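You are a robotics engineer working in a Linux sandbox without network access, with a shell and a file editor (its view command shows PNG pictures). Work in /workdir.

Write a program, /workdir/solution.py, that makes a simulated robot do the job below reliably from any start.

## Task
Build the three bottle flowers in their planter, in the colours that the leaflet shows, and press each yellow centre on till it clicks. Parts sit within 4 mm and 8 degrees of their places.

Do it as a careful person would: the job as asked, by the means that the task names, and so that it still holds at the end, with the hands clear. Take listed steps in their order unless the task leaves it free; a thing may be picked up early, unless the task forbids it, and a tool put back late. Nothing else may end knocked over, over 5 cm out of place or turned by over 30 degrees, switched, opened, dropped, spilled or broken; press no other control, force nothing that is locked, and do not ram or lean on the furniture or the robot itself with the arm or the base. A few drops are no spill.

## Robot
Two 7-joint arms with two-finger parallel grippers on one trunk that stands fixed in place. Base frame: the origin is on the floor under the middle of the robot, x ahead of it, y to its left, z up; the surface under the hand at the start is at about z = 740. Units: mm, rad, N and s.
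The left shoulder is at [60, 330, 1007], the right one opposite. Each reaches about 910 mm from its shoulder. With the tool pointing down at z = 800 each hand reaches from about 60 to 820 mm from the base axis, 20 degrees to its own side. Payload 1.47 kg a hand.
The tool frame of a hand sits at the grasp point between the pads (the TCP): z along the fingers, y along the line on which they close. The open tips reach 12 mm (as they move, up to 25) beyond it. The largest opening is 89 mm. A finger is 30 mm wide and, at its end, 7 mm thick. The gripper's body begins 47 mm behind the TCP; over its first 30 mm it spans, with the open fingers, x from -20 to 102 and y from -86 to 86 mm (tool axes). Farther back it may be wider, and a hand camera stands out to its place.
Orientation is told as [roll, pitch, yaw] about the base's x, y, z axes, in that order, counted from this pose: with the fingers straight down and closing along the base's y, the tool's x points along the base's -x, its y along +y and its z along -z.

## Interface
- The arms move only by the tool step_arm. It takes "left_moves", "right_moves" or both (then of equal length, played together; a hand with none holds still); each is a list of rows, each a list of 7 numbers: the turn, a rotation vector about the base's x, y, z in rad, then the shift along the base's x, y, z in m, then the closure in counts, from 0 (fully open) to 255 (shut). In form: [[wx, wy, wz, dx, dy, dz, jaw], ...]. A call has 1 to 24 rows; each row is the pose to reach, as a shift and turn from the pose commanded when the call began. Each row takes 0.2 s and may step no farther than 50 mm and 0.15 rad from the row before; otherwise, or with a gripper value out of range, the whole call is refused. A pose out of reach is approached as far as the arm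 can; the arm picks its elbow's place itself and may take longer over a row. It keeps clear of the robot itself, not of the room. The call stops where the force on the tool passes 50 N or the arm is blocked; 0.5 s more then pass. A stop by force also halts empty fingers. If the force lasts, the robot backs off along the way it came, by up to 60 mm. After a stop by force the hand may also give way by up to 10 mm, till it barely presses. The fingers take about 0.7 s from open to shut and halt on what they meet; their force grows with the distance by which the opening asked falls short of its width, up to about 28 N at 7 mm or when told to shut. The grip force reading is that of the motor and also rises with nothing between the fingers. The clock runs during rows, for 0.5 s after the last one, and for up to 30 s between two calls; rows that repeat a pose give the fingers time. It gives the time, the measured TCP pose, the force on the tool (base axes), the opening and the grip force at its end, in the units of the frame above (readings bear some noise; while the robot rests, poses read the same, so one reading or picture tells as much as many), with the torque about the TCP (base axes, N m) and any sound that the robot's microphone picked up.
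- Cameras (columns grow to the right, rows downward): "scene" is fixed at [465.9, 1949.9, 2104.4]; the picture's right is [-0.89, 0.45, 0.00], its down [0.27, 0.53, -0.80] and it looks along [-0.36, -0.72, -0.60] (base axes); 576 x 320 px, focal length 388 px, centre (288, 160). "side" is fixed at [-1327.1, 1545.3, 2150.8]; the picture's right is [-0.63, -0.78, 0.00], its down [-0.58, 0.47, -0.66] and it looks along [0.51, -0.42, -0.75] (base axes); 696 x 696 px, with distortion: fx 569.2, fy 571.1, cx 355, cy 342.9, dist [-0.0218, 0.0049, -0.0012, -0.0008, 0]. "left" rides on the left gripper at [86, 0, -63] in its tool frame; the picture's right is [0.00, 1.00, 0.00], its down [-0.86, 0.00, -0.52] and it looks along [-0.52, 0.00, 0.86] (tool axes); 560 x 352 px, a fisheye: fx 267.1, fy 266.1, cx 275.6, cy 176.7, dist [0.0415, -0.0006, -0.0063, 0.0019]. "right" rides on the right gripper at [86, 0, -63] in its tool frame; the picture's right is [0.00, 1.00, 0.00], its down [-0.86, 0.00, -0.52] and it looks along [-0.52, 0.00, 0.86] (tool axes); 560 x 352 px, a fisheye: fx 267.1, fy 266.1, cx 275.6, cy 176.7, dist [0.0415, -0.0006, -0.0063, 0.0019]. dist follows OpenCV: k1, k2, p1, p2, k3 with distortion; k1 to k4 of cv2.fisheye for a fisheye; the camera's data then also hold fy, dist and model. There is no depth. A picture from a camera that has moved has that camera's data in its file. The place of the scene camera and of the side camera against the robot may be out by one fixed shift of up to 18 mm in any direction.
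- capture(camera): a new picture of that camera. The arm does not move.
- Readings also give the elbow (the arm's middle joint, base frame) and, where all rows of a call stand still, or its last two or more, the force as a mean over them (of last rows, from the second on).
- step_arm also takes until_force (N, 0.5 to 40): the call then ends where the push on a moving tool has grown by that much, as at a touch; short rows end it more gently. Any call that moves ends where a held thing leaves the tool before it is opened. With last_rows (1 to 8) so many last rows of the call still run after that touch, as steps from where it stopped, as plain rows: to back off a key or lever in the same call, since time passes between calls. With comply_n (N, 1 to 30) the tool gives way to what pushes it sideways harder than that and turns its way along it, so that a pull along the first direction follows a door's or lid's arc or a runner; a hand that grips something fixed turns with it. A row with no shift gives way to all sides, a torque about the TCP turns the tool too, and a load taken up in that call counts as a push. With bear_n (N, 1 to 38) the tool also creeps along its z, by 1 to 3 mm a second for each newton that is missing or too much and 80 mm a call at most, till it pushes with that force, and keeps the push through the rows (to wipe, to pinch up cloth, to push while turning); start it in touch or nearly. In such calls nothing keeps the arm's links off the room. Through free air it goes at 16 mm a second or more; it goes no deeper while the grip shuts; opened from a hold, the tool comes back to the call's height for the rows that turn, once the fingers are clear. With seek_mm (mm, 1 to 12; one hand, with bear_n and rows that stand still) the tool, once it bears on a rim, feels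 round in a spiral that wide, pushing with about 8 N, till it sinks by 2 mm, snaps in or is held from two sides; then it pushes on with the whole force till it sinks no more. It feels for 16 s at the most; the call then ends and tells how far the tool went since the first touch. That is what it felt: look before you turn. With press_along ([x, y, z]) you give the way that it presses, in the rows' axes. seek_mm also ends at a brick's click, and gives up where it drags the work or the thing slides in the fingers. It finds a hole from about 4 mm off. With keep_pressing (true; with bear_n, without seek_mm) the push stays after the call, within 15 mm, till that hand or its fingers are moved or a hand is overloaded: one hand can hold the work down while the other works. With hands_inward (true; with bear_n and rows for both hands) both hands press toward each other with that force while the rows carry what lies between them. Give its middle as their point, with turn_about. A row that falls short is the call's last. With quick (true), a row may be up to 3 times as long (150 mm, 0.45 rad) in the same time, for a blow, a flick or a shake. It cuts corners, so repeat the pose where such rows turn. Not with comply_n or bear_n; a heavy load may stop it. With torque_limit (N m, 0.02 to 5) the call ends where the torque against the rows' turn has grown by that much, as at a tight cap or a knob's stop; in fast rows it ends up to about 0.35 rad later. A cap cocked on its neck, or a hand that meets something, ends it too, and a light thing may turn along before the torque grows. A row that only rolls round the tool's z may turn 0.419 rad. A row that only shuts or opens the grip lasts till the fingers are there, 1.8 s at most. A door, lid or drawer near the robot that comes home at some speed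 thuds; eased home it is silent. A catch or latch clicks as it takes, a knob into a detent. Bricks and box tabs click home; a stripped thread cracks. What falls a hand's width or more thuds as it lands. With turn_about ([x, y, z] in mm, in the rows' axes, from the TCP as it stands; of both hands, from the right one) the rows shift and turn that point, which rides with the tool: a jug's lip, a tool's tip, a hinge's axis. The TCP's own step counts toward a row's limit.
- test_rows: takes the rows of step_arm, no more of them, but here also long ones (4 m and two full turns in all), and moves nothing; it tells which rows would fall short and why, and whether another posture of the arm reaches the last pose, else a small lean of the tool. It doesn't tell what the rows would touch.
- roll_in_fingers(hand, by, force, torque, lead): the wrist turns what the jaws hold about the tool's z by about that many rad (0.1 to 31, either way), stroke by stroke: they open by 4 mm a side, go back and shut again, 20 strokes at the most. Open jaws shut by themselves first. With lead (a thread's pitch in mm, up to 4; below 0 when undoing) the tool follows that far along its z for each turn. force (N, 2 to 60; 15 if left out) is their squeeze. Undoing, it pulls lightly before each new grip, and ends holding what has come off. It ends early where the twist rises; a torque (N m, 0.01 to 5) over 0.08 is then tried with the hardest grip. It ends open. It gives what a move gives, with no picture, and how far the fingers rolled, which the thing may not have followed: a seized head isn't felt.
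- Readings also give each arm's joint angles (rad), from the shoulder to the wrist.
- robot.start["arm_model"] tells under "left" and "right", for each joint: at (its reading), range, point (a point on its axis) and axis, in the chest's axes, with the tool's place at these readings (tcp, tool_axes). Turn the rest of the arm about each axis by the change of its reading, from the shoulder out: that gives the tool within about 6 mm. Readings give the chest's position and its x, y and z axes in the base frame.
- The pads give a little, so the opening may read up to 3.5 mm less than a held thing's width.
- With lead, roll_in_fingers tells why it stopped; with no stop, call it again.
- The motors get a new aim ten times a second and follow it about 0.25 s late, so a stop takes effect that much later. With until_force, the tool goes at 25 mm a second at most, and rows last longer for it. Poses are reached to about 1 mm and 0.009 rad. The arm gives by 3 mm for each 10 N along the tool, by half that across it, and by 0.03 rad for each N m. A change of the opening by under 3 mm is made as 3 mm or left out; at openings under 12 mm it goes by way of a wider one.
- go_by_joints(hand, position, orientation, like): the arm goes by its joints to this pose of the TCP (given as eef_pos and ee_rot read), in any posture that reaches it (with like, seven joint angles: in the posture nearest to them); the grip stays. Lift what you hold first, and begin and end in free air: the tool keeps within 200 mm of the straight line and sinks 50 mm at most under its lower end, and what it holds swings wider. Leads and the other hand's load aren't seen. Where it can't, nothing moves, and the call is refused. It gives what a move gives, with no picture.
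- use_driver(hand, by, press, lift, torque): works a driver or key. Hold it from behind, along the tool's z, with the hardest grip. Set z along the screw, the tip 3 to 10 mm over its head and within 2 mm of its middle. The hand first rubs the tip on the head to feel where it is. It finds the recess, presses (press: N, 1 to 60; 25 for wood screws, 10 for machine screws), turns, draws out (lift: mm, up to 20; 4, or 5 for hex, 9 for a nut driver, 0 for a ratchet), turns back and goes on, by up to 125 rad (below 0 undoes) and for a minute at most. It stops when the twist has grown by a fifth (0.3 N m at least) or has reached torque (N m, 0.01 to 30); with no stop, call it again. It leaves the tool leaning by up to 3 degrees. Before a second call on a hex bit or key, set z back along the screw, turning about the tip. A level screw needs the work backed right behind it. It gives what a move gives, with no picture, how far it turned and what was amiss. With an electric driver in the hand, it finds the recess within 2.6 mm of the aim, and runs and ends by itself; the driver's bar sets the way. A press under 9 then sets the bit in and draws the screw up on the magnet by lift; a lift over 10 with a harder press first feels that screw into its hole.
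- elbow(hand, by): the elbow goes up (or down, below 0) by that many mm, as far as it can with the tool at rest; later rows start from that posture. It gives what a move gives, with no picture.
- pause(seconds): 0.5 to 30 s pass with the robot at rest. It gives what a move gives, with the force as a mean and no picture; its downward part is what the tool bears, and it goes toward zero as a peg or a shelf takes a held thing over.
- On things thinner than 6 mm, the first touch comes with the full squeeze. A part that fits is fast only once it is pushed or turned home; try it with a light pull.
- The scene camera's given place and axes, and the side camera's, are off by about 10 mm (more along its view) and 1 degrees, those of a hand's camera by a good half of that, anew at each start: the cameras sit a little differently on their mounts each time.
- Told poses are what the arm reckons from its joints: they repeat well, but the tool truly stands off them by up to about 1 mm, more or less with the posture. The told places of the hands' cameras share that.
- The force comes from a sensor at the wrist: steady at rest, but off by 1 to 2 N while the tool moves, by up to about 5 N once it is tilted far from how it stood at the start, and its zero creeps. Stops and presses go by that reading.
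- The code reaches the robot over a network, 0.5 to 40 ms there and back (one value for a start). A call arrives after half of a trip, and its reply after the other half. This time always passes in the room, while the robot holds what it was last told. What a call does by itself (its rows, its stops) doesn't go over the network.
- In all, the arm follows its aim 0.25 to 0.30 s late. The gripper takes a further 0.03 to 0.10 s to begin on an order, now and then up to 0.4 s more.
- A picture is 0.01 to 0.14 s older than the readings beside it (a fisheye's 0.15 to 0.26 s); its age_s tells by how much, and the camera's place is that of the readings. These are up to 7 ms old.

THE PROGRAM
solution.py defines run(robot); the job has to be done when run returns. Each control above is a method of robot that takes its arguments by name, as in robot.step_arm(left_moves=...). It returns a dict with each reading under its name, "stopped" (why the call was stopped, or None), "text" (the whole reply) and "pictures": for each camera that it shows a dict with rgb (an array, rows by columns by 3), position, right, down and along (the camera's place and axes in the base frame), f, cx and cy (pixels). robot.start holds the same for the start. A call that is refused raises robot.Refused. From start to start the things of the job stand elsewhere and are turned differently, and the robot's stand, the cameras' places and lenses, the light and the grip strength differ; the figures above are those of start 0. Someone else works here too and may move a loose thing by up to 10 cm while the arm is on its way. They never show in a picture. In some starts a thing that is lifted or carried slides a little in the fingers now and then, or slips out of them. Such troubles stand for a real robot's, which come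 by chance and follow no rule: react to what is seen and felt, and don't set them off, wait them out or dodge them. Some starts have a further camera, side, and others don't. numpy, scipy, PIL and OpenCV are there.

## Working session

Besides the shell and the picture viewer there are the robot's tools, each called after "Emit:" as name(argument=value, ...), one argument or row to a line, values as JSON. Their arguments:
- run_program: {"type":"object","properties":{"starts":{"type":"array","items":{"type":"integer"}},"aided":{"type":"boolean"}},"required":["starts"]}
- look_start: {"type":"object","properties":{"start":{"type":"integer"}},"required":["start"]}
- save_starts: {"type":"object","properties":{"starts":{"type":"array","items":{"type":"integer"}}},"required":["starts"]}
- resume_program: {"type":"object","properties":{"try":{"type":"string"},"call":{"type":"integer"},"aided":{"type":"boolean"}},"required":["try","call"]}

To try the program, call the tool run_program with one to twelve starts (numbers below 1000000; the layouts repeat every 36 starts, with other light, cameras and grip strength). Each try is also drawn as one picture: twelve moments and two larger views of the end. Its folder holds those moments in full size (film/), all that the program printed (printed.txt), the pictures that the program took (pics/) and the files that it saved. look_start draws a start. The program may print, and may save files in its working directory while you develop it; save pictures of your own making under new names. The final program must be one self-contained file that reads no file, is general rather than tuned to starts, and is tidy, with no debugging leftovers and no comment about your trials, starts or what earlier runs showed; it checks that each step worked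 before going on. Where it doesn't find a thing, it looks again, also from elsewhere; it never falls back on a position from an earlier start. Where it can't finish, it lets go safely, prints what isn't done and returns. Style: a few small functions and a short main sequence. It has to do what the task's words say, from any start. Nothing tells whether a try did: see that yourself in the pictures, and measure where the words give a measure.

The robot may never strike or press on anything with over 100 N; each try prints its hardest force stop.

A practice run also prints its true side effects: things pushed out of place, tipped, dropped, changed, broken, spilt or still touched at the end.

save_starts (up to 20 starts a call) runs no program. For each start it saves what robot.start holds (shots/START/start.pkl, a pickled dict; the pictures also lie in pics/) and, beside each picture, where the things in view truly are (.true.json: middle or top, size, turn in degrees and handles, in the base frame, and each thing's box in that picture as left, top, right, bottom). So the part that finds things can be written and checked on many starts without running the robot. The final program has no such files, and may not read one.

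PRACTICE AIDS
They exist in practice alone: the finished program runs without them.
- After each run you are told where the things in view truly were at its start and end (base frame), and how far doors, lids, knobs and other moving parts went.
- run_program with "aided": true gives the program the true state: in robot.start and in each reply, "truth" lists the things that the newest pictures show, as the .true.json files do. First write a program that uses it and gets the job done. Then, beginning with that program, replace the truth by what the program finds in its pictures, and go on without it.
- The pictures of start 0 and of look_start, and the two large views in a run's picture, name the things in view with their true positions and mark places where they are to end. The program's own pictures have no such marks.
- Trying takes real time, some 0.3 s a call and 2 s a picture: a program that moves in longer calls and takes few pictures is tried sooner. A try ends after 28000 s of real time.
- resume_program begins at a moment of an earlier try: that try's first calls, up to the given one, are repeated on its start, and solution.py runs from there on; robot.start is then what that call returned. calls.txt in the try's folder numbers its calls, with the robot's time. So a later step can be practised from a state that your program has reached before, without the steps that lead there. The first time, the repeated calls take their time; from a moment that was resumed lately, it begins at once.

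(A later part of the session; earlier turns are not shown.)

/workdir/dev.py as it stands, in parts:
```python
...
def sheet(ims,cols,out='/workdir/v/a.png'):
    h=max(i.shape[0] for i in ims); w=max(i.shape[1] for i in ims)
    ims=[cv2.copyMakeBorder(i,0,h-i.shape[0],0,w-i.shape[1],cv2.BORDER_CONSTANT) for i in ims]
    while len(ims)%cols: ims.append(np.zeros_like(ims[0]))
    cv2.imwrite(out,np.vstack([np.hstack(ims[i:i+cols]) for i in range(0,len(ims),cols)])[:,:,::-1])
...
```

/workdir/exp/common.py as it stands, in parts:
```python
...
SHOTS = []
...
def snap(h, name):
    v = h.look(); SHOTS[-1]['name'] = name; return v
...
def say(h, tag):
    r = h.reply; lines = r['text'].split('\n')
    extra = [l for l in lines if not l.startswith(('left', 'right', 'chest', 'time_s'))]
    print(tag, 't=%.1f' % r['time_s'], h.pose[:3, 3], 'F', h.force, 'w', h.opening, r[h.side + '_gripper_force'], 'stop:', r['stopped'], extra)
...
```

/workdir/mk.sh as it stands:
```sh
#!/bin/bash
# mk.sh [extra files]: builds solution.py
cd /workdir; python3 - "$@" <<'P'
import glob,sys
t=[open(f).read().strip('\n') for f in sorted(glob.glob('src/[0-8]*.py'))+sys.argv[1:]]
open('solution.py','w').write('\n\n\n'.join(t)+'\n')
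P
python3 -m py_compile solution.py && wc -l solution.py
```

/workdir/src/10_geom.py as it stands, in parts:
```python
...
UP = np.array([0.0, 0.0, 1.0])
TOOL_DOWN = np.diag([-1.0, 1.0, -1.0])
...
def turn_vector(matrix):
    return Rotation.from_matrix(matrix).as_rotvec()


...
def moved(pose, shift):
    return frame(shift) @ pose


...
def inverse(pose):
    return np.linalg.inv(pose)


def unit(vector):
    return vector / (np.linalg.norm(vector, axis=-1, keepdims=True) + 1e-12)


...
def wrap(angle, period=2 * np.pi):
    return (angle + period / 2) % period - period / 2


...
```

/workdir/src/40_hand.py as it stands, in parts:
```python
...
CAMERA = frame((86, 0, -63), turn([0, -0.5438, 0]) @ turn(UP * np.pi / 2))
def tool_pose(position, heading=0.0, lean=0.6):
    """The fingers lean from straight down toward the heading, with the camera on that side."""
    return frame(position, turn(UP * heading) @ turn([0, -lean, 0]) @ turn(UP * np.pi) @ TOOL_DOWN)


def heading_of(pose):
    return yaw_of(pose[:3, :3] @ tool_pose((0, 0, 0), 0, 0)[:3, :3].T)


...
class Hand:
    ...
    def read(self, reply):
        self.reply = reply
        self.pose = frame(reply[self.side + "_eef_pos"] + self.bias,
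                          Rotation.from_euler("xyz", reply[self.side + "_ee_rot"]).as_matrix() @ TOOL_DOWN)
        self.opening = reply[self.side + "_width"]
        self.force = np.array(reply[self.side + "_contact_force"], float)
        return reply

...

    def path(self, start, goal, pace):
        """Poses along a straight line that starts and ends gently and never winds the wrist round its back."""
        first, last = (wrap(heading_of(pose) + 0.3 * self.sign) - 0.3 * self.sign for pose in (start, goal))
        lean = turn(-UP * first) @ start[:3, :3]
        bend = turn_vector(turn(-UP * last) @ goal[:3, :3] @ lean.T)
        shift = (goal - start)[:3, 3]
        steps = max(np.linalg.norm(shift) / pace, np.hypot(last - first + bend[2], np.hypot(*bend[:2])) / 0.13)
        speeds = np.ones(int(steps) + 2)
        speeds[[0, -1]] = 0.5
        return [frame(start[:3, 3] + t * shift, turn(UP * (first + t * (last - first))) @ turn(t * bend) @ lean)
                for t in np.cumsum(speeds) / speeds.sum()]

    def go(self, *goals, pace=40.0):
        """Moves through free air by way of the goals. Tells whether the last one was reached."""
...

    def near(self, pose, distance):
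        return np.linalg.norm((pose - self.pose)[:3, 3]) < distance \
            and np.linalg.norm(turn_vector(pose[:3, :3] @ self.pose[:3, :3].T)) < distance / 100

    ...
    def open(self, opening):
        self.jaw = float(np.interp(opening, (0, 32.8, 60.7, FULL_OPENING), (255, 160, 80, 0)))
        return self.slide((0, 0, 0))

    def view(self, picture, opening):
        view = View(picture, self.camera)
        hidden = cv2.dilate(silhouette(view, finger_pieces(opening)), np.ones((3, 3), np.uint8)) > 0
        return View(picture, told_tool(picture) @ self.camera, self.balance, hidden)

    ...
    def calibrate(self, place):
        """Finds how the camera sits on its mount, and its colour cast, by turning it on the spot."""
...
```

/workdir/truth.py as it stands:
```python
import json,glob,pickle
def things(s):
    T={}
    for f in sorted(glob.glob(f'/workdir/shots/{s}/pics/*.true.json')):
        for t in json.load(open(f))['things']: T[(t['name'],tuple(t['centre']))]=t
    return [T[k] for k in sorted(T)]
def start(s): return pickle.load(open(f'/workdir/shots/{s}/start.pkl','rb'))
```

View /workdir/runs/008_start0/film.png

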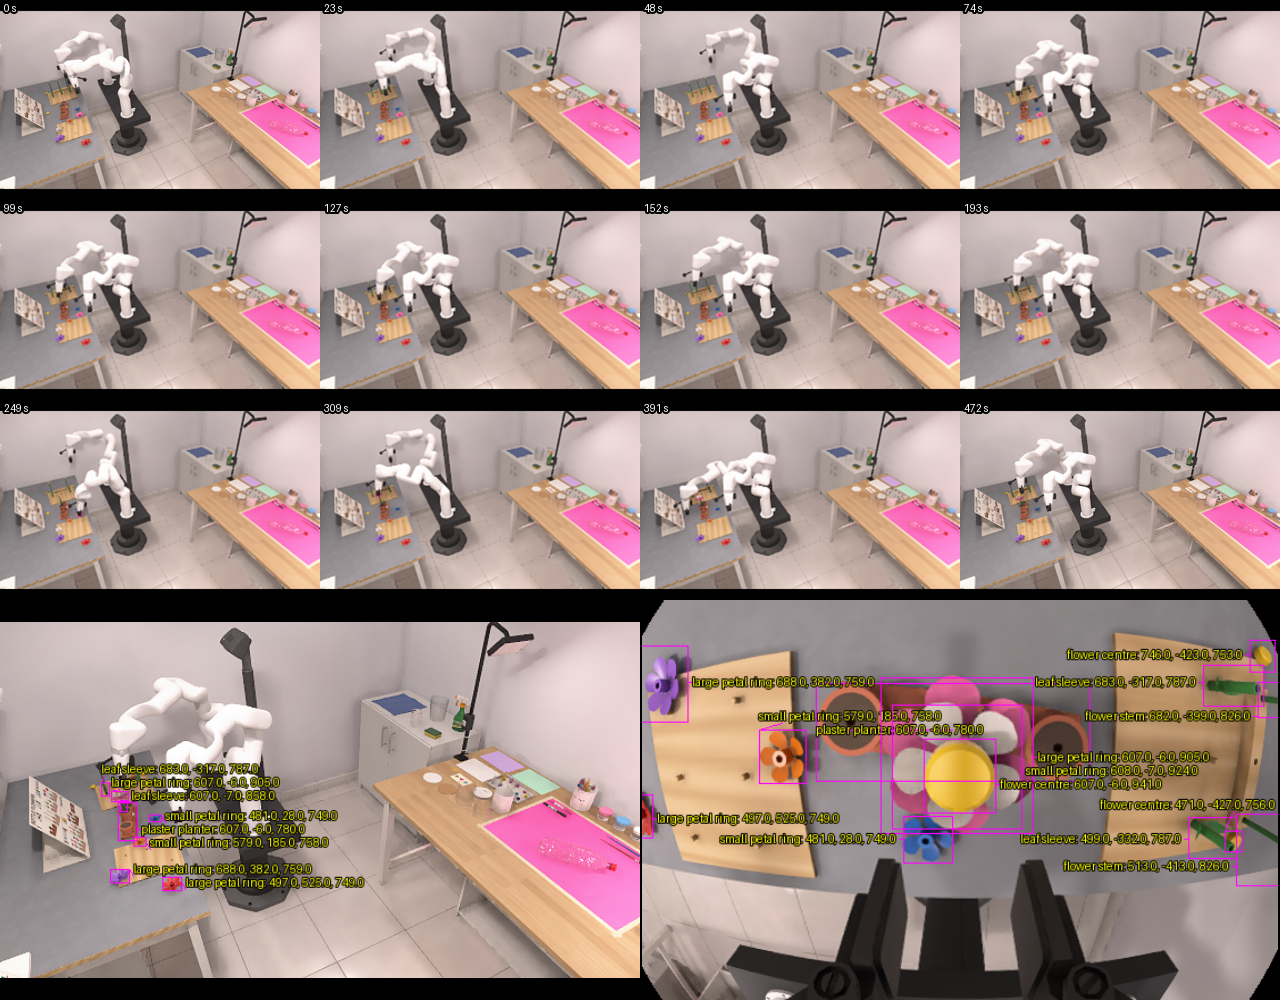

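```bash
cd /workdir; python3 - <<'E'
import truth,numpy as np
np.set_printoptions(precision=2,suppress=True,linewidth=200)
for side in('left','right'):
    A=np.array([[*truth.start(s)[side+'_eef_pos'],*truth.start(s)[side+'_ee_rot'],*truth.start(s)[side+'_joint angles']] for s in range(36)])
    print(A.min(0));print(A.max(0))
s=truth.start(0); print(s.keys()); print(s['arm_model']['left'])
print(np.array([truth.start(s)['chest position'] for s in range(36)]).std(0))
E
```

```text
[ 359.1     1.1  1007.2     0.     -0.     -0.      0.08   -0.72   -0.95    1.49   -0.49    1.2    -2.79]
[ 525.8   326.6  1107.1     0.      0.      0.      1.47    0.29    0.43    2.2     0.02    1.64   -2.36]
[ 228.8  -673.9  1000.     -0.     -0.     -0.     -1.12   -0.91   -1.01    1.88   -0.65    1.2    -2.79]
[ 495.8   -75.7  1107.6     0.      0.      0.01    1.48   -0.03    0.87    2.29    0.48    1.68    2.86]
dict_keys(['stopped', 'text', 'time_s', 'left_eef_pos', 'left_ee_rot', 'left_contact_force', 'left_torque', 'left_width', 'left_gripper_force', 'left_joint angles', 'left_elbow', 'right_eef_pos', 'right_ee_rot', 'right_contact_force', 'right_torque', 'right_width', 'right_gripper_force', 'right_joint angles', 'right_elbow', 'chest position', 'chest axes', 'pictures', 'arm_model'])
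{'at': [0.71716, -0.18448, -0.23387, 2.02807, -0.04433, 1.29172, -2.63981], 'range': [[-3.05433, 3.05433], [-2.02458, 2.05949], [-3.05433, 3.05433], [-0.05236, 3.15905], [-3.05433, 3.05433], [-1.65806, 3.10669], [-3.05433, 3.05433]], 'point': [[60.0, 330.0, 0.0], [60.0, 330.0, 0.0], [19.5, 365.3, 288.0], [65.3, 341.5, 297.4], [374.8, 176.7, 278.1], [374.8, 176.7, 278.1], [441.7, 140.2, 181.2]], 'axis': [[0.0, 0.0, -1.0], [0.6573, 0.7537, 0.0], [0.1383, -0.1206, -0.983], [0.4676, 0.8829, -0.0425], [-0.8444, 0.4604, 0.2739], [0.4788, 0.8779, 0.0002], [-0.0016, 0.0007, 1.0]], 'slides': [False, False, False, False, False, False, False], 'tcp': [441.9, 140.1, 31.4], 'tool_axes': [[-1.0, -0.0025, -0.0016], [-0.0025, 1.0, -0.0007], [0.0016, -0.0007, -1.0]]}
[0.09 0.09 0.1 ]
```

```bash
cd /workdir; cat > src/35_arm.py <<'E'
# ---------------------------------------------------------------- the arm, with its elbow up

UPPER_ARM, FOREARM, FARTHEST = 297.7, 351.2, 640.0


def dot(first, second):
    return (first * second).sum(-1, keepdims=True)


def posture(shoulder, poses):
    """The seven joint angles for tool poses (any leading shape), with the places of the wrist and the elbow."""
    tool_x, tool_z = poses[..., :3, 0], poses[..., :3, 2]
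    flange = poses[..., :3, 3] - 247 * tool_z
    offset = unit((flange - shoulder) * (1, 1, 0))
    for _ in range(6):
        wrist = flange - 76 * offset
        ahead = unit(wrist - shoulder)
        above = unit(UP - ahead * ahead[..., 2:])
        span = np.linalg.norm(wrist - shoulder, axis=-1, keepdims=True)
        rise, fall = (np.arccos(np.clip((a * a + span * span - b * b) / (2 * a * span), -1, 1))
                      for a, b in ((UPPER_ARM, FOREARM), (FOREARM, UPPER_ARM)))
        forearm = ahead * np.cos(fall + 0.222) - above * np.sin(fall + 0.222)
        offset = unit(offset + unit(forearm - tool_z * dot(forearm, tool_z)))
    sideways, sign = np.cross(above, ahead), np.sign(shoulder[1])
    angles = [-sign * np.arctan2(ahead[..., 1:2], ahead[..., :1]), np.arccos(ahead[..., 2:]) - rise - 0.177, 0 * span,
              rise + fall + 0.4, sign * np.arctan2(dot(tool_z, sideways), dot(tool_z, np.cross(sideways, forearm))),
              np.arccos(dot(forearm, tool_z)),
              sign * np.arctan2(dot(np.cross(tool_x, offset), tool_z), dot(offset, tool_x))]
    elbow = shoulder + UPPER_ARM * (ahead * np.cos(rise) + above * np.sin(rise))
    return np.concatenate(angles, -1), wrist, elbow
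E
python3 - <<'E'
import re
t=open('/workdir/src/40_hand.py').read()
t=t.replace("""        first, last = (wrap(heading_of(pose) + 0.3 * self.sign) - 0.3 * self.sign for pose in (start, goal))
""","""        first, last = (self.bearing(pose) + wrap(heading_of(pose) - self.bearing(pose)) for pose in (start, goal))
""").replace("""    def path(self,""","""    def bearing(self, pose):
        return np.arctan2(*(pose[:3, 3] - self.shoulder)[1::-1])

    def path(self,""").replace("""    def near(self""","""    def swing(self, pose):
        \"\"\"Goes by the joints to a pose high above the work, which also puts the elbow up and unwinds the wrist.\"\"\"
        self.read(self.robot.go_by_joints(
            hand=self.side, position=(pose[:3, 3] - self.bias).tolist(), like=posture(self.shoulder, pose)[0].tolist(),
            orientation=Rotation.from_matrix(pose[:3, :3] @ TOOL_DOWN).as_euler("xyz").tolist()))

    def near(self""")
open('/workdir/src/40_hand.py','w').write(t)
E
cat > exp/e4.py <<'E'
def jj(h, tag):
    print(tag, 't=%.0f' % h.reply['time_s'], h.pose[:3, 3], 'real', np.array(h.reply[h.side + '_joint angles']), 'model', posture(h.shoulder, h.pose)[0], np.array(h.reply[h.side + '_elbow']) - posture(h.shoulder, h.pose)[2])
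def main(robot):
    L, R = Hand(robot, 'left'), Hand(robot, 'right')
    for h in (L, R):
        h.go(moved(h.pose, UP * (1100 - h.pose[2, 3])))
        try: h.swing(tool_pose((380, 480 * h.sign, 1100), .3 * h.sign, .1)); say(h, 'swing')
        except robot.Refused as e: print('refused', e)
        jj(h, 'park')
    for h in (L, R):
        s = h.sign
        h.go(tool_pose((470, 420 * s, 1070), 0, .1)); snap(h, 'near'); jj(h, 'near')
        h.go(tool_pose((690, 400 * s, 1080), 0, .7)); snap(h, 'far'); jj(h, 'far')
        h.go(tool_pose((640, 60 * s, 1080), -.1 * s, .75)); snap(h, 'mid'); jj(h, 'mid')
        h.calibrate(np.array([600, 150. * s, 1140])); jj(h, 'cal'); d = inverse(CAMERA) @ h.camera; print(h.side, d[:3, 3], turn_vector(d[:3, :3]) * 1000, h.balance)
        for S in SHOTS:
            if S['side'] == h.side: S.update(camera=h.camera, balance=h.balance)
        h.go(tool_pose((380, 480 * h.sign, 1100), .3 * h.sign, .1)); jj(h, 'park')
E
./mk.sh exp/common.py exp/e4.py
```

```text
548 solution.py
```

Emit:
run_program(
  starts=[0,1,2],
)

```text
start 0: the program ran to its end; ended at 55 s after 36 calls; force stops 0; side effects: none; picture: runs/009_start0/film.png
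truly, at the start (base frame, mm): plaster planter middle [607.0, -6.0, 780.0], turned -97.0 degrees; flower stem middle [513.0, -413.0, 826.0], turned -86.0 degrees; leaf sleeve middle [499.0, -332.0, 787.0], turned -86.0 degrees; large petal ring middle [688.0, 382.0, 759.0], turned 12.0 degrees; small petal ring middle [579.0, 185.0, 758.0], turned -131.0 degrees; flower stem middle [598.0, -406.0, 826.0], turned -86.0 degrees; leaf sleeve middle [591.0, -324.0, 787.0], turned -86.0 degrees; large petal ring middle [480.0, 132.0, 749.0], turned 127.0 degrees; small petal ring middle [685.0, 265.0, 758.0], turned -46.0 degrees; flower stem middle [682.0, -399.0, 826.0], turned -86.0 degrees; leaf sleeve middle [683.0, -317.0, 787.0], turned -86.0 degrees; large petal ring middle [497.0, 525.0, 749.0], turned 94.0 degrees; small petal ring middle [481.0, 28.0, 749.0], turned -167.0 degrees; flower centre middle [471.0, -427.0, 756.0], turned 152.0 degrees; flower centre middle [746.0, -423.0, 753.0], turned -108.0 degrees; flower centre middle [759.0, -48.0, 747.0], turned 15.0 degrees
truly, at the end (base frame, mm): plaster planter middle [607.0, -6.0, 780.0], turned -97.0 degrees; flower stem middle [513.0, -413.0, 826.0], turned -86.0 degrees; leaf sleeve middle [499.0, -332.0, 787.0], turned -86.0 degrees; large petal ring middle [688.0, 382.0, 759.0], turned 12.0 degrees; small petal ring middle [579.0, 185.0, 758.0], turned -131.0 degrees; flower stem middle [598.0, -406.0, 826.0], turned -86.0 degrees; leaf sleeve middle [591.0, -324.0, 787.0], turned -86.0 degrees; large petal ring middle [480.0, 132.0, 749.0], turned 127.0 degrees; small petal ring middle [685.0, 265.0, 758.0], turned -46.0 degrees; flower stem middle [682.0, -399.0, 826.0], turned -86.0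 degrees; leaf sleeve middle [683.0, -317.0, 787.0], turned -86.0 degrees; large petal ring middle [497.0, 525.0, 749.0], turned 94.0 degrees; small petal ring middle [481.0, 28.0, 749.0], turned -167.0 degrees; flower centre middle [471.0, -427.0, 756.0], turned 152.0 degrees; flower centre middle [746.0, -423.0, 753.0], turned -108.0 degrees; flower centre middle [759.0, -48.0, 747.0], turned 15.0 degrees
swing t=5.2 [ 379.7  480.3 1099.9] F [ 0.4 -0.4  0.1] w 88.9 0.1 stop: None []
park t=5 [ 379.7  480.3 1099.9] real [-0.41 -0.5  -0.03  2.15  0.    1.39 -0.14] model [-0.45 -0.5   0.    2.15 -0.02  1.39 -0.15] [-2.07  4.05 -0.12]
swing t=10.6 [ 379.9 -480.5 1099.8] F [-0.1  0.4  0.1] w 88.9 0.1 stop: None []
park t=11 [ 379.9 -480.5 1099.8] real [-0.43 -0.5  -0.02  2.15  0.01  1.39 -0.14] model [-0.45 -0.5   0.    2.15 -0.02  1.39 -0.15] [-1.72 -3.01  0.33]
near t=12 [ 470.64  419.59 1071.5 ] real [-0.29 -0.28  0.05  2.06  0.04  1.27 -0.25] model [-0.23 -0.28  0.    2.05 -0.02  1.27 -0.23] [ 0.88 -5.02  0.18]
far t=15 [ 689.43  400.32 1079.91] real [-0.22  0.07  0.1   1.93  0.17  0.44 -0.25] model [-0.12  0.07  0.    1.93 -0.18  0.45 -0.26] [ 2.04  2.02 -0.61]
mid t=18 [ 640.06   60.12 1079.76] real [ 0.16  0.11  0.34  1.89 -0.63  0.52  0.83] model [0.48 0.1  0.   1.89 0.56 0.51 0.79] [ 6.08  7.48 -0.56]
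cal t=29 [ 562.6   177.52 1039.06] real [ 0.07 -0.15  0.15  2.17  0.38  0.7  -0.71] model [ 0.23 -0.15  0.    2.17 -0.34  0.7  -0.69] [ 0.11 -6.4  -0.72]
left [-3.12 -0.33 -4.38] [3.75 1.2  3.07] [0.83 0.91 0.93]
park t=33 [ 379.7   479.52 1099.76] real [-0.42 -0.5  -0.02  2.16  0.01  1.38 -0.14] model [-0.45 -0.5   0.    2.16 -0.02  1.39 -0.15] [-1.48  3.34 -0.02]
near t=35 [ 470.87 -418.36 1070.27] real [-0.3  -0.28  0.07  2.06  0.04  1.26 -0.25] model [-0.22 -0.28  0.    2.06 -0.02  1.27 -0.23] [ 1.13  6.28 -0.29]
far t=37 [ 689.46 -399.19 1080.48] real [-0.23  0.07  0.11  1.94  0.17  0.44 -0.25] model [-0.12  0.07  0.    1.94 -0.19  0.44 -0.26] [ 0.67 -2.34  0.13]
mid t=40 [ 640.1   -60.48 1080.2 ] real [ 0.14  0.11  0.35  1.89 -0.62  0.53  0.82] model [0.48 0.1  0.   1.89 0.56 0.51 0.78] [ 5.07 -8.31 -0.56]
cal t=51 [ 562.88 -120.78 1055.39] real [ 0.3   0.08  0.29  1.79 -0.55  1.18  1.48] model [0.58 0.08 0.   1.79 0.52 1.17 1.46] [ 3.03 -5.77  0.34]
right [-2.01 -2.12 11.85] [  2.87   0.29 -10.75] [0.93 1.   0.98]
park t=55 [ 380.08 -480.28 1100.19] real [ 0.1  -0.55 -0.39  2.15 -0.21  1.42  0.07] model [-0.45 -0.5   0.    2.15 -0.01  1.39 -0.15] [-25.27 -71.42  -7.51]
real 78.06773543357849

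start 1: the program ran to its end; ended at 54 s after 36 calls; force stops 0; side effects: none; picture: runs/009_start1/film.png
truly, at the start (base frame, mm): plaster planter middle [555.0, 24.0, 780.0], turned -88.0 degrees; flower stem middle [455.0, -345.0, 826.0], turned -90.0 degrees; leaf sleeve middle [448.0, -263.0, 787.0], turned -90.0 degrees; large petal ring middle [667.0, 508.0, 758.0], turned 140.0 degrees; small petal ring middle [673.0, 122.0, 749.0], turned -168.0 degrees; flower stem middle [540.0, -345.0, 826.0], turned -90.0 degrees; leaf sleeve middle [540.0, -263.0, 787.0], turned -90.0 degrees; large petal ring middle [397.0, 403.0, 758.0], turned 18.0 degrees; small petal ring middle [557.0, 263.0, 758.0], turned -161.0 degrees; flower stem middle [625.0, -345.0, 826.0], turned -90.0 degrees; leaf sleeve middle [632.0, -263.0, 787.0], turned -90.0 degrees; large petal ring middle [424.0, 190.0, 749.0], turned -78.0 degrees; small petal ring middle [426.0, 65.0, 749.0], turned 63.0 degrees; flower centre middle [433.0, -14.0, 747.0], turned 91.0 degrees; flower centre middle [749.0, -335.0, 747.0], turned -59.0 degrees; flower centre middle [652.0, -453.0, 747.0], turned -30.0 degrees
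truly, at the end (base frame, mm): plaster planter middle [555.0, 24.0, 780.0], turned -88.0 degrees; flower stem middle [455.0, -345.0, 826.0], turned -90.0 degrees; leaf sleeve middle [448.0, -263.0, 787.0], turned -90.0 degrees; large petal ring middle [667.0, 508.0, 758.0], turned 140.0 degrees; small petal ring middle [673.0, 122.0, 749.0], turned -168.0 degrees; flower stem middle [540.0, -345.0, 826.0], turned -90.0 degrees; leaf sleeve middle [540.0, -263.0, 787.0], turned -90.0 degrees; large petal ring middle [397.0, 403.0, 758.0], turned 18.0 degrees; small petal ring middle [557.0, 263.0, 758.0], turned -161.0 degrees; flower stem middle [625.0, -345.0, 826.0], turned -90.0 degrees; leaf sleeve middle [632.0, -263.0, 787.0], turned -90.0 degrees; large petal ring middle [424.0, 190.0, 749.0], turned -78.0 degrees; small petal ring middle [426.0, 65.0, 749.0], turned 63.0 degrees; flower centre middle [433.0, -14.0, 747.0], turned 91.0 degrees; flower centre middle [749.0, -335.0, 747.0], turned -59.0 degrees; flower centre middle [652.0, -453.0, 747.0], turned -30.0 degrees
swing t=5.1 [ 379.9  480.4 1100. ] F [ 0.2 -0.6 -0.1] w 88.8 0.1 stop: None []
park t=5 [ 379.9  480.4 1100. ] real [-0.42 -0.5  -0.02  2.15  0.    1.39 -0.13] model [-0.45 -0.5   0.    2.15 -0.01  1.39 -0.15] [-1.13  3.72 -0.44]
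swing t=9.8 [ 379.6 -480.6 1099. ] F [ 0.   0.2 -0.1] w 88.8 0.1 stop: None []
park t=10 [ 379.6 -480.6 1099. ] real [-0.42 -0.5  -0.02  2.15  0.01  1.39 -0.14] model [-0.45 -0.5   0.    2.15 -0.02  1.39 -0.15] [-1.35 -4.03 -0.45]
near t=12 [ 470.52  419.45 1070.91] real [-0.29 -0.28  0.06  2.06  0.04  1.26 -0.26] model [-0.23 -0.28  0.    2.06 -0.03  1.27 -0.24] [ 1.44 -4.94 -0.16]
far t=14 [ 689.63  399.75 1080.31] real [-0.22  0.07  0.1   1.93  0.16  0.44 -0.24] model [-0.12  0.07  0.    1.93 -0.18  0.45 -0.25] [ 0.91  2.3  -0.8 ]
mid t=17 [ 640.36   59.91 1080.53] real [ 0.15  0.11  0.34  1.89 -0.61  0.52  0.81] model [0.48 0.1  0.   1.89 0.54 0.5  0.76] [ 6.36  7.3  -0.38]
cal t=28 [ 563.27  184.13 1037.42] real [ 0.09 -0.15  0.12  2.17  0.38  0.71 -0.72] model [ 0.21 -0.15  0.    2.17 -0.35  0.71 -0.7 ] [-0.06 -5.55  0.59]
left [ 1.81 -4.66 -6.09] [3.43 5.11 2.48] [1.14 1.15 1.1 ]
park t=32 [ 379.57  479.73 1100.02] real [-0.41 -0.5  -0.03  2.16 -0.    1.39 -0.14] model [-0.45 -0.5   0.    2.15 -0.02  1.39 -0.16] [-2.95  4.78 -0.35]
near t=33 [ 470.64 -420.37 1070.67] real [-0.3  -0.28  0.06  2.06  0.04  1.26 -0.25] model [-0.23 -0.28  0.    2.06 -0.02  1.26 -0.23] [ 1.03  4.78 -0.  ]
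far t=36 [ 689.4  -399.97 1080.41] real [-0.22  0.08  0.1   1.93  0.16  0.45 -0.24] model [-0.12  0.07  0.    1.93 -0.18  0.46 -0.25] [ 1.62 -2.31 -0.56]
mid t=39 [ 640.28  -59.64 1080.37] real [ 0.15  0.11  0.35  1.89 -0.62  0.51  0.82] model [0.48 0.1  0.   1.9  0.55 0.49 0.78] [ 6.78 -6.93 -0.66]
cal t=50 [ 569.94 -121.81 1041.86] real [ 0.31  0.12  0.27  1.78 -0.56  1.16  1.48] model [0.57 0.11 0.   1.79 0.53 1.14 1.46] [ 5.19 -6.05 -0.52]
right [ 1.17  4.37 -2.56] [2.63 6.27 1.13] [1.11 1.11 1.08]
park t=54 [ 379.84 -480.51 1099.26] real [ 0.1  -0.56 -0.39  2.15 -0.21  1.41  0.07] model [-0.45 -0.5   0.    2.15 -0.02  1.39 -0.15] [-26.31 -72.3   -7.28]
real 76.27286577224731

start 2: the program ran to its end; ended at 54 s after 36 calls; force stops 0; side effects: none; picture: runs/009_start2/film.png
truly, at the start (base frame, mm): plaster planter middle [682.0, 52.0, 780.0], turned -97.0 degrees; flower stem middle [605.0, -345.0, 826.0], turned -90.0 degrees; leaf sleeve middle [598.0, -263.0, 787.0], turned -90.0 degrees; large petal ring middle [734.0, 402.0, 758.0], turned 99.0 degrees; small petal ring middle [567.0, 114.0, 749.0], turned -109.0 degrees; flower stem middle [690.0, -345.0, 826.0], turned -90.0 degrees; leaf sleeve middle [690.0, -263.0, 787.0], turned -90.0 degrees; large petal ring middle [551.0, 324.0, 758.0], turned -17.0 degrees; small petal ring middle [813.0, 41.0, 749.0], turned 87.0 degrees; flower stem middle [775.0, -345.0, 826.0], turned -90.0 degrees; leaf sleeve middle [782.0, -263.0, 787.0], turned -90.0 degrees; large petal ring middle [711.0, 572.0, 749.0], turned -86.0 degrees; small petal ring middle [730.0, 308.0, 758.0], turned -77.0 degrees; flower centre middle [655.0, -452.0, 747.0], turned -55.0 degrees; flower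 centre middle [742.0, -409.0, 747.0], turned -23.0 degrees; flower centre middle [537.0, -55.0, 747.0], turned -87.0 degrees
truly, at the end (base frame, mm): plaster planter middle [682.0, 52.0, 780.0], turned -97.0 degrees; flower stem middle [605.0, -345.0, 826.0], turned -90.0 degrees; leaf sleeve middle [598.0, -263.0, 787.0], turned -90.0 degrees; large petal ring middle [734.0, 402.0, 758.0], turned 99.0 degrees; small petal ring middle [567.0, 114.0, 749.0], turned -109.0 degrees; flower stem middle [690.0, -345.0, 826.0], turned -90.0 degrees; leaf sleeve middle [690.0, -263.0, 787.0], turned -90.0 degrees; large petal ring middle [551.0, 324.0, 758.0], turned -17.0 degrees; small petal ring middle [813.0, 41.0, 749.0], turned 87.0 degrees; flower stem middle [775.0, -345.0, 826.0], turned -90.0 degrees; leaf sleeve middle [782.0, -263.0, 787.0], turned -90.0 degrees; large petal ring middle [711.0, 572.0, 749.0], turned -86.0 degrees; small petal ring middle [730.0, 308.0, 758.0], turned -77.0 degrees; flower centre middle [655.0, -452.0, 747.0], turned -55.0 degrees; flower centre middle [742.0, -409.0, 747.0], turned -23.0 degrees; flower centre middle [537.0, -55.0, 747.0], turned -87.0 degrees
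swing t=4.7 [ 379.8  479.8 1099.8] F [-0.2 -0.1 -0.4] w 88.8 0.0 stop: None []
park t=5 [ 379.8  479.8 1099.8] real [-0.42 -0.5  -0.02  2.15  0.01  1.39 -0.14] model [-0.45 -0.5   0.    2.15 -0.02  1.39 -0.15] [-1.18  3.74 -0.62]
swing t=9.8 [ 380.  -479.9 1099.9] F [ 0.1  0.1 -0.2] w 88.8 0.1 stop: None []
park t=10 [ 380.  -479.9 1099.9] real [-0.41 -0.5  -0.03  2.15  0.    1.39 -0.14] model [-0.45 -0.5   0.    2.15 -0.01  1.39 -0.15] [-2.08 -3.68 -0.4 ]
near t=12 [ 470.5   419.85 1071.85] real [-0.3  -0.28  0.06  2.06  0.04  1.27 -0.25] model [-0.23 -0.28  0.    2.05 -0.02  1.27 -0.23] [ 1.83 -5.22 -0.11]
far t=14 [ 689.67  400.16 1079.9 ] real [-0.22  0.07  0.1   1.94  0.17  0.44 -0.25] model [-0.12  0.07  0.    1.94 -0.19  0.44 -0.26] [ 0.87  2.26 -0.84]
mid t=17 [ 639.7    60.38 1080.57] real [ 0.15  0.11  0.35  1.88 -0.61  0.52  0.81] model [0.48 0.1  0.   1.89 0.54 0.51 0.76] [ 6.6   7.14 -0.61]
cal t=28 [ 570.71  178.48 1039.86] real [ 0.05 -0.13  0.17  2.14  0.38  0.71 -0.71] model [ 0.22 -0.13  0.    2.14 -0.34  0.71 -0.68] [-0.08 -5.77 -0.24]
left [ 3.33  4.87 -3.73] [-1.24 -5.49  2.38] [1.01 1.02 0.97]
park t=32 [ 379.71  479.28 1100.16] real [-0.43 -0.5  -0.01  2.16  0.01  1.39 -0.15] model [-0.45 -0.5   0.    2.15 -0.02  1.39 -0.15] [-0.53  2.19 -0.19]
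near t=34 [ 468.96 -419.81 1069.76] real [-0.29 -0.28  0.05  2.06  0.04  1.26 -0.25] model [-0.23 -0.29  0.    2.07 -0.03  1.26 -0.24] [2.45 4.35 0.16]
far t=36 [ 689.97 -399.75 1080.47] real [-0.21  0.08  0.1   1.92  0.15  0.45 -0.24] model [-0.12  0.07  0.    1.93 -0.17  0.45 -0.25] [ 2.62 -2.15 -0.48]
mid t=39 [ 639.43  -60.06 1079.75] real [ 0.16  0.11  0.33  1.89 -0.61  0.51  0.81] model [0.48 0.1  0.   1.9  0.55 0.5  0.78] [ 7.17 -6.89 -0.84]
cal t=50 [ 572.91 -118.16 1049.21] real [ 0.34  0.12  0.24  1.76 -0.55  1.16  1.48] model [0.57 0.11 0.   1.77 0.52 1.15 1.46] [ 4.85 -4.89 -0.41]
right [6.96 3.45 5.5 ] [-7.56  3.97  0.19] [0.81 0.86 0.85]
park t=54 [ 379.91 -480.36 1099.61] real [ 0.11 -0.55 -0.41  2.14 -0.22  1.42  0.07] model [-0.45 -0.49  0.    2.15 -0.01  1.4  -0.15] [-25.04 -73.12  -7.7 ]
real 75.35647559165955
```

```bash
cd /workdir; sed -i 's/sign \* np.arctan2(dot(tool_z, sideways), dot(tool_z, np.cross(sideways, forearm)))/-sign * np.arctan2(dot(tool_z, sideways), dot(tool_z, np.cross(sideways, forearm)))/' src/35_arm.py
cat >> dev.py <<'E'
def load(run):
    S=pickle.load(open(glob.glob(f'/workdir/runs/{run}/shots.pkl')[-1],'rb')); out=[]
    for s in S:
        h=Hand.__new__(Hand); h.camera,h.balance=s['camera'],s['balance']; v=h.view(s['pic'],s['opening']); v.name,v.side,v.tool,v.opening=s['name'],s['side'],s['pose'],s['opening']; out.append(v)
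    return out
def u8(v): return np.clip(v.rgb,0,255).astype(np.uint8)
E
cat > t.py <<'E'
from dev import *
V=load('009_start2'); sheet([u8(v) for v in V][:12],3)
E
python3 t.py
```

```text
(no output)
```

View /workdir/v/a.png

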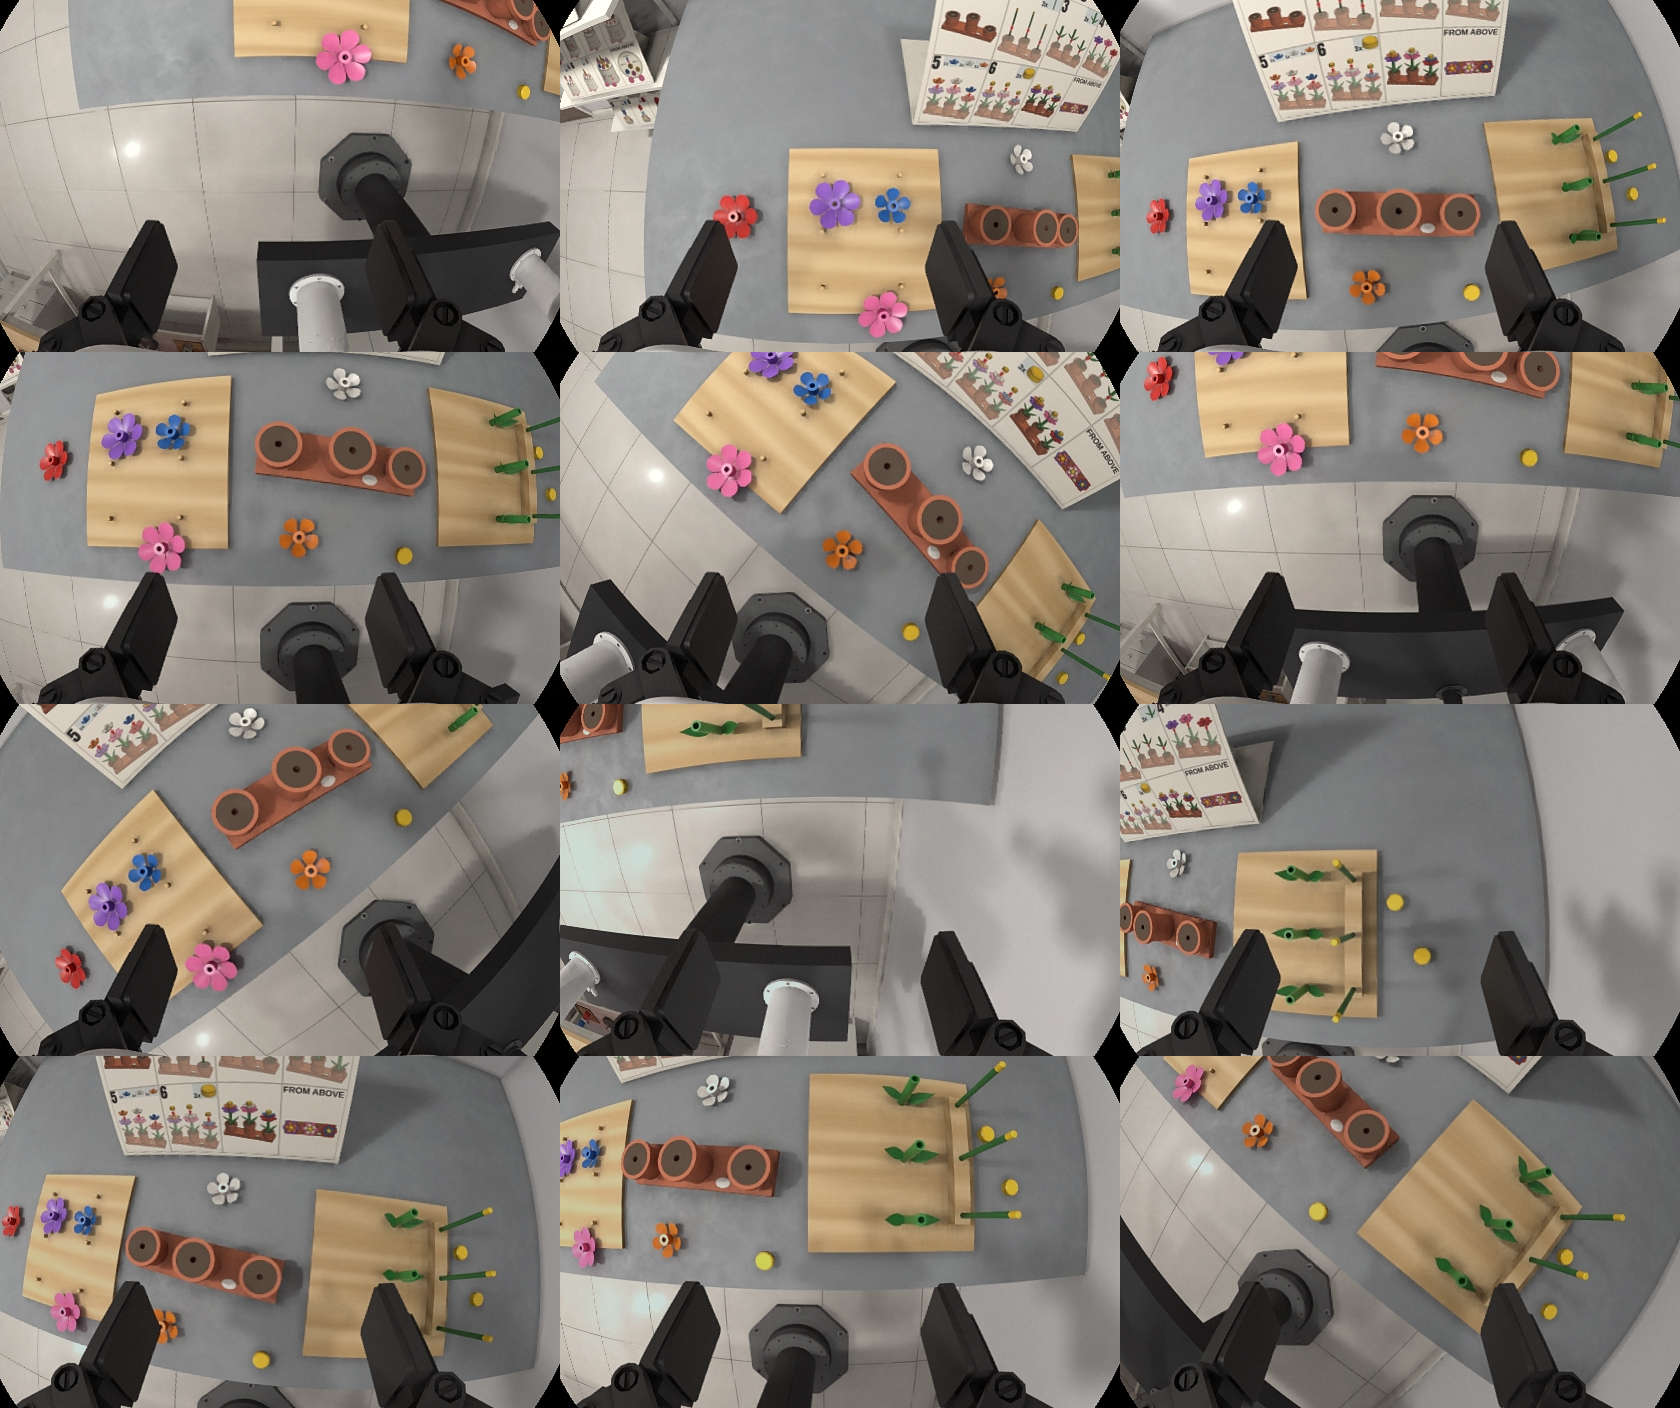

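```bash
cd /workdir
cat > exp/e4.py <<'E'
def main(robot):
    L, R = Hand(robot, 'left'), Hand(robot, 'right')
    for h in (L, R):
        h.go(moved(h.pose, UP * (1100 - h.pose[2, 3])))
        h.swing(tool_pose((380, 480 * h.sign, 1100), .3 * h.sign, .1))
    for h in (L, R):
        s = h.sign
        h.go(tool_pose((500, 420 * s, 1070), 0, .4)); snap(h, 'near')
        h.go(tool_pose((690, 400 * s, 1080), 0, .7)); snap(h, 'far')
        h.go(tool_pose((640, 60 * s, 1080), -.1 * s, .75)); snap(h, 'mid')
        h.calibrate(np.array([600, 150. * s, 1140]))
        for S in SHOTS:
            if S['side'] == h.side: S.update(camera=h.camera, balance=h.balance)
        if h is L: h.go(tool_pose((380, 480 * h.sign, 1100), .3 * h.sign, .1))
E
./mk.sh exp/common.py exp/e4.py
```

```text
544 solution.py
```

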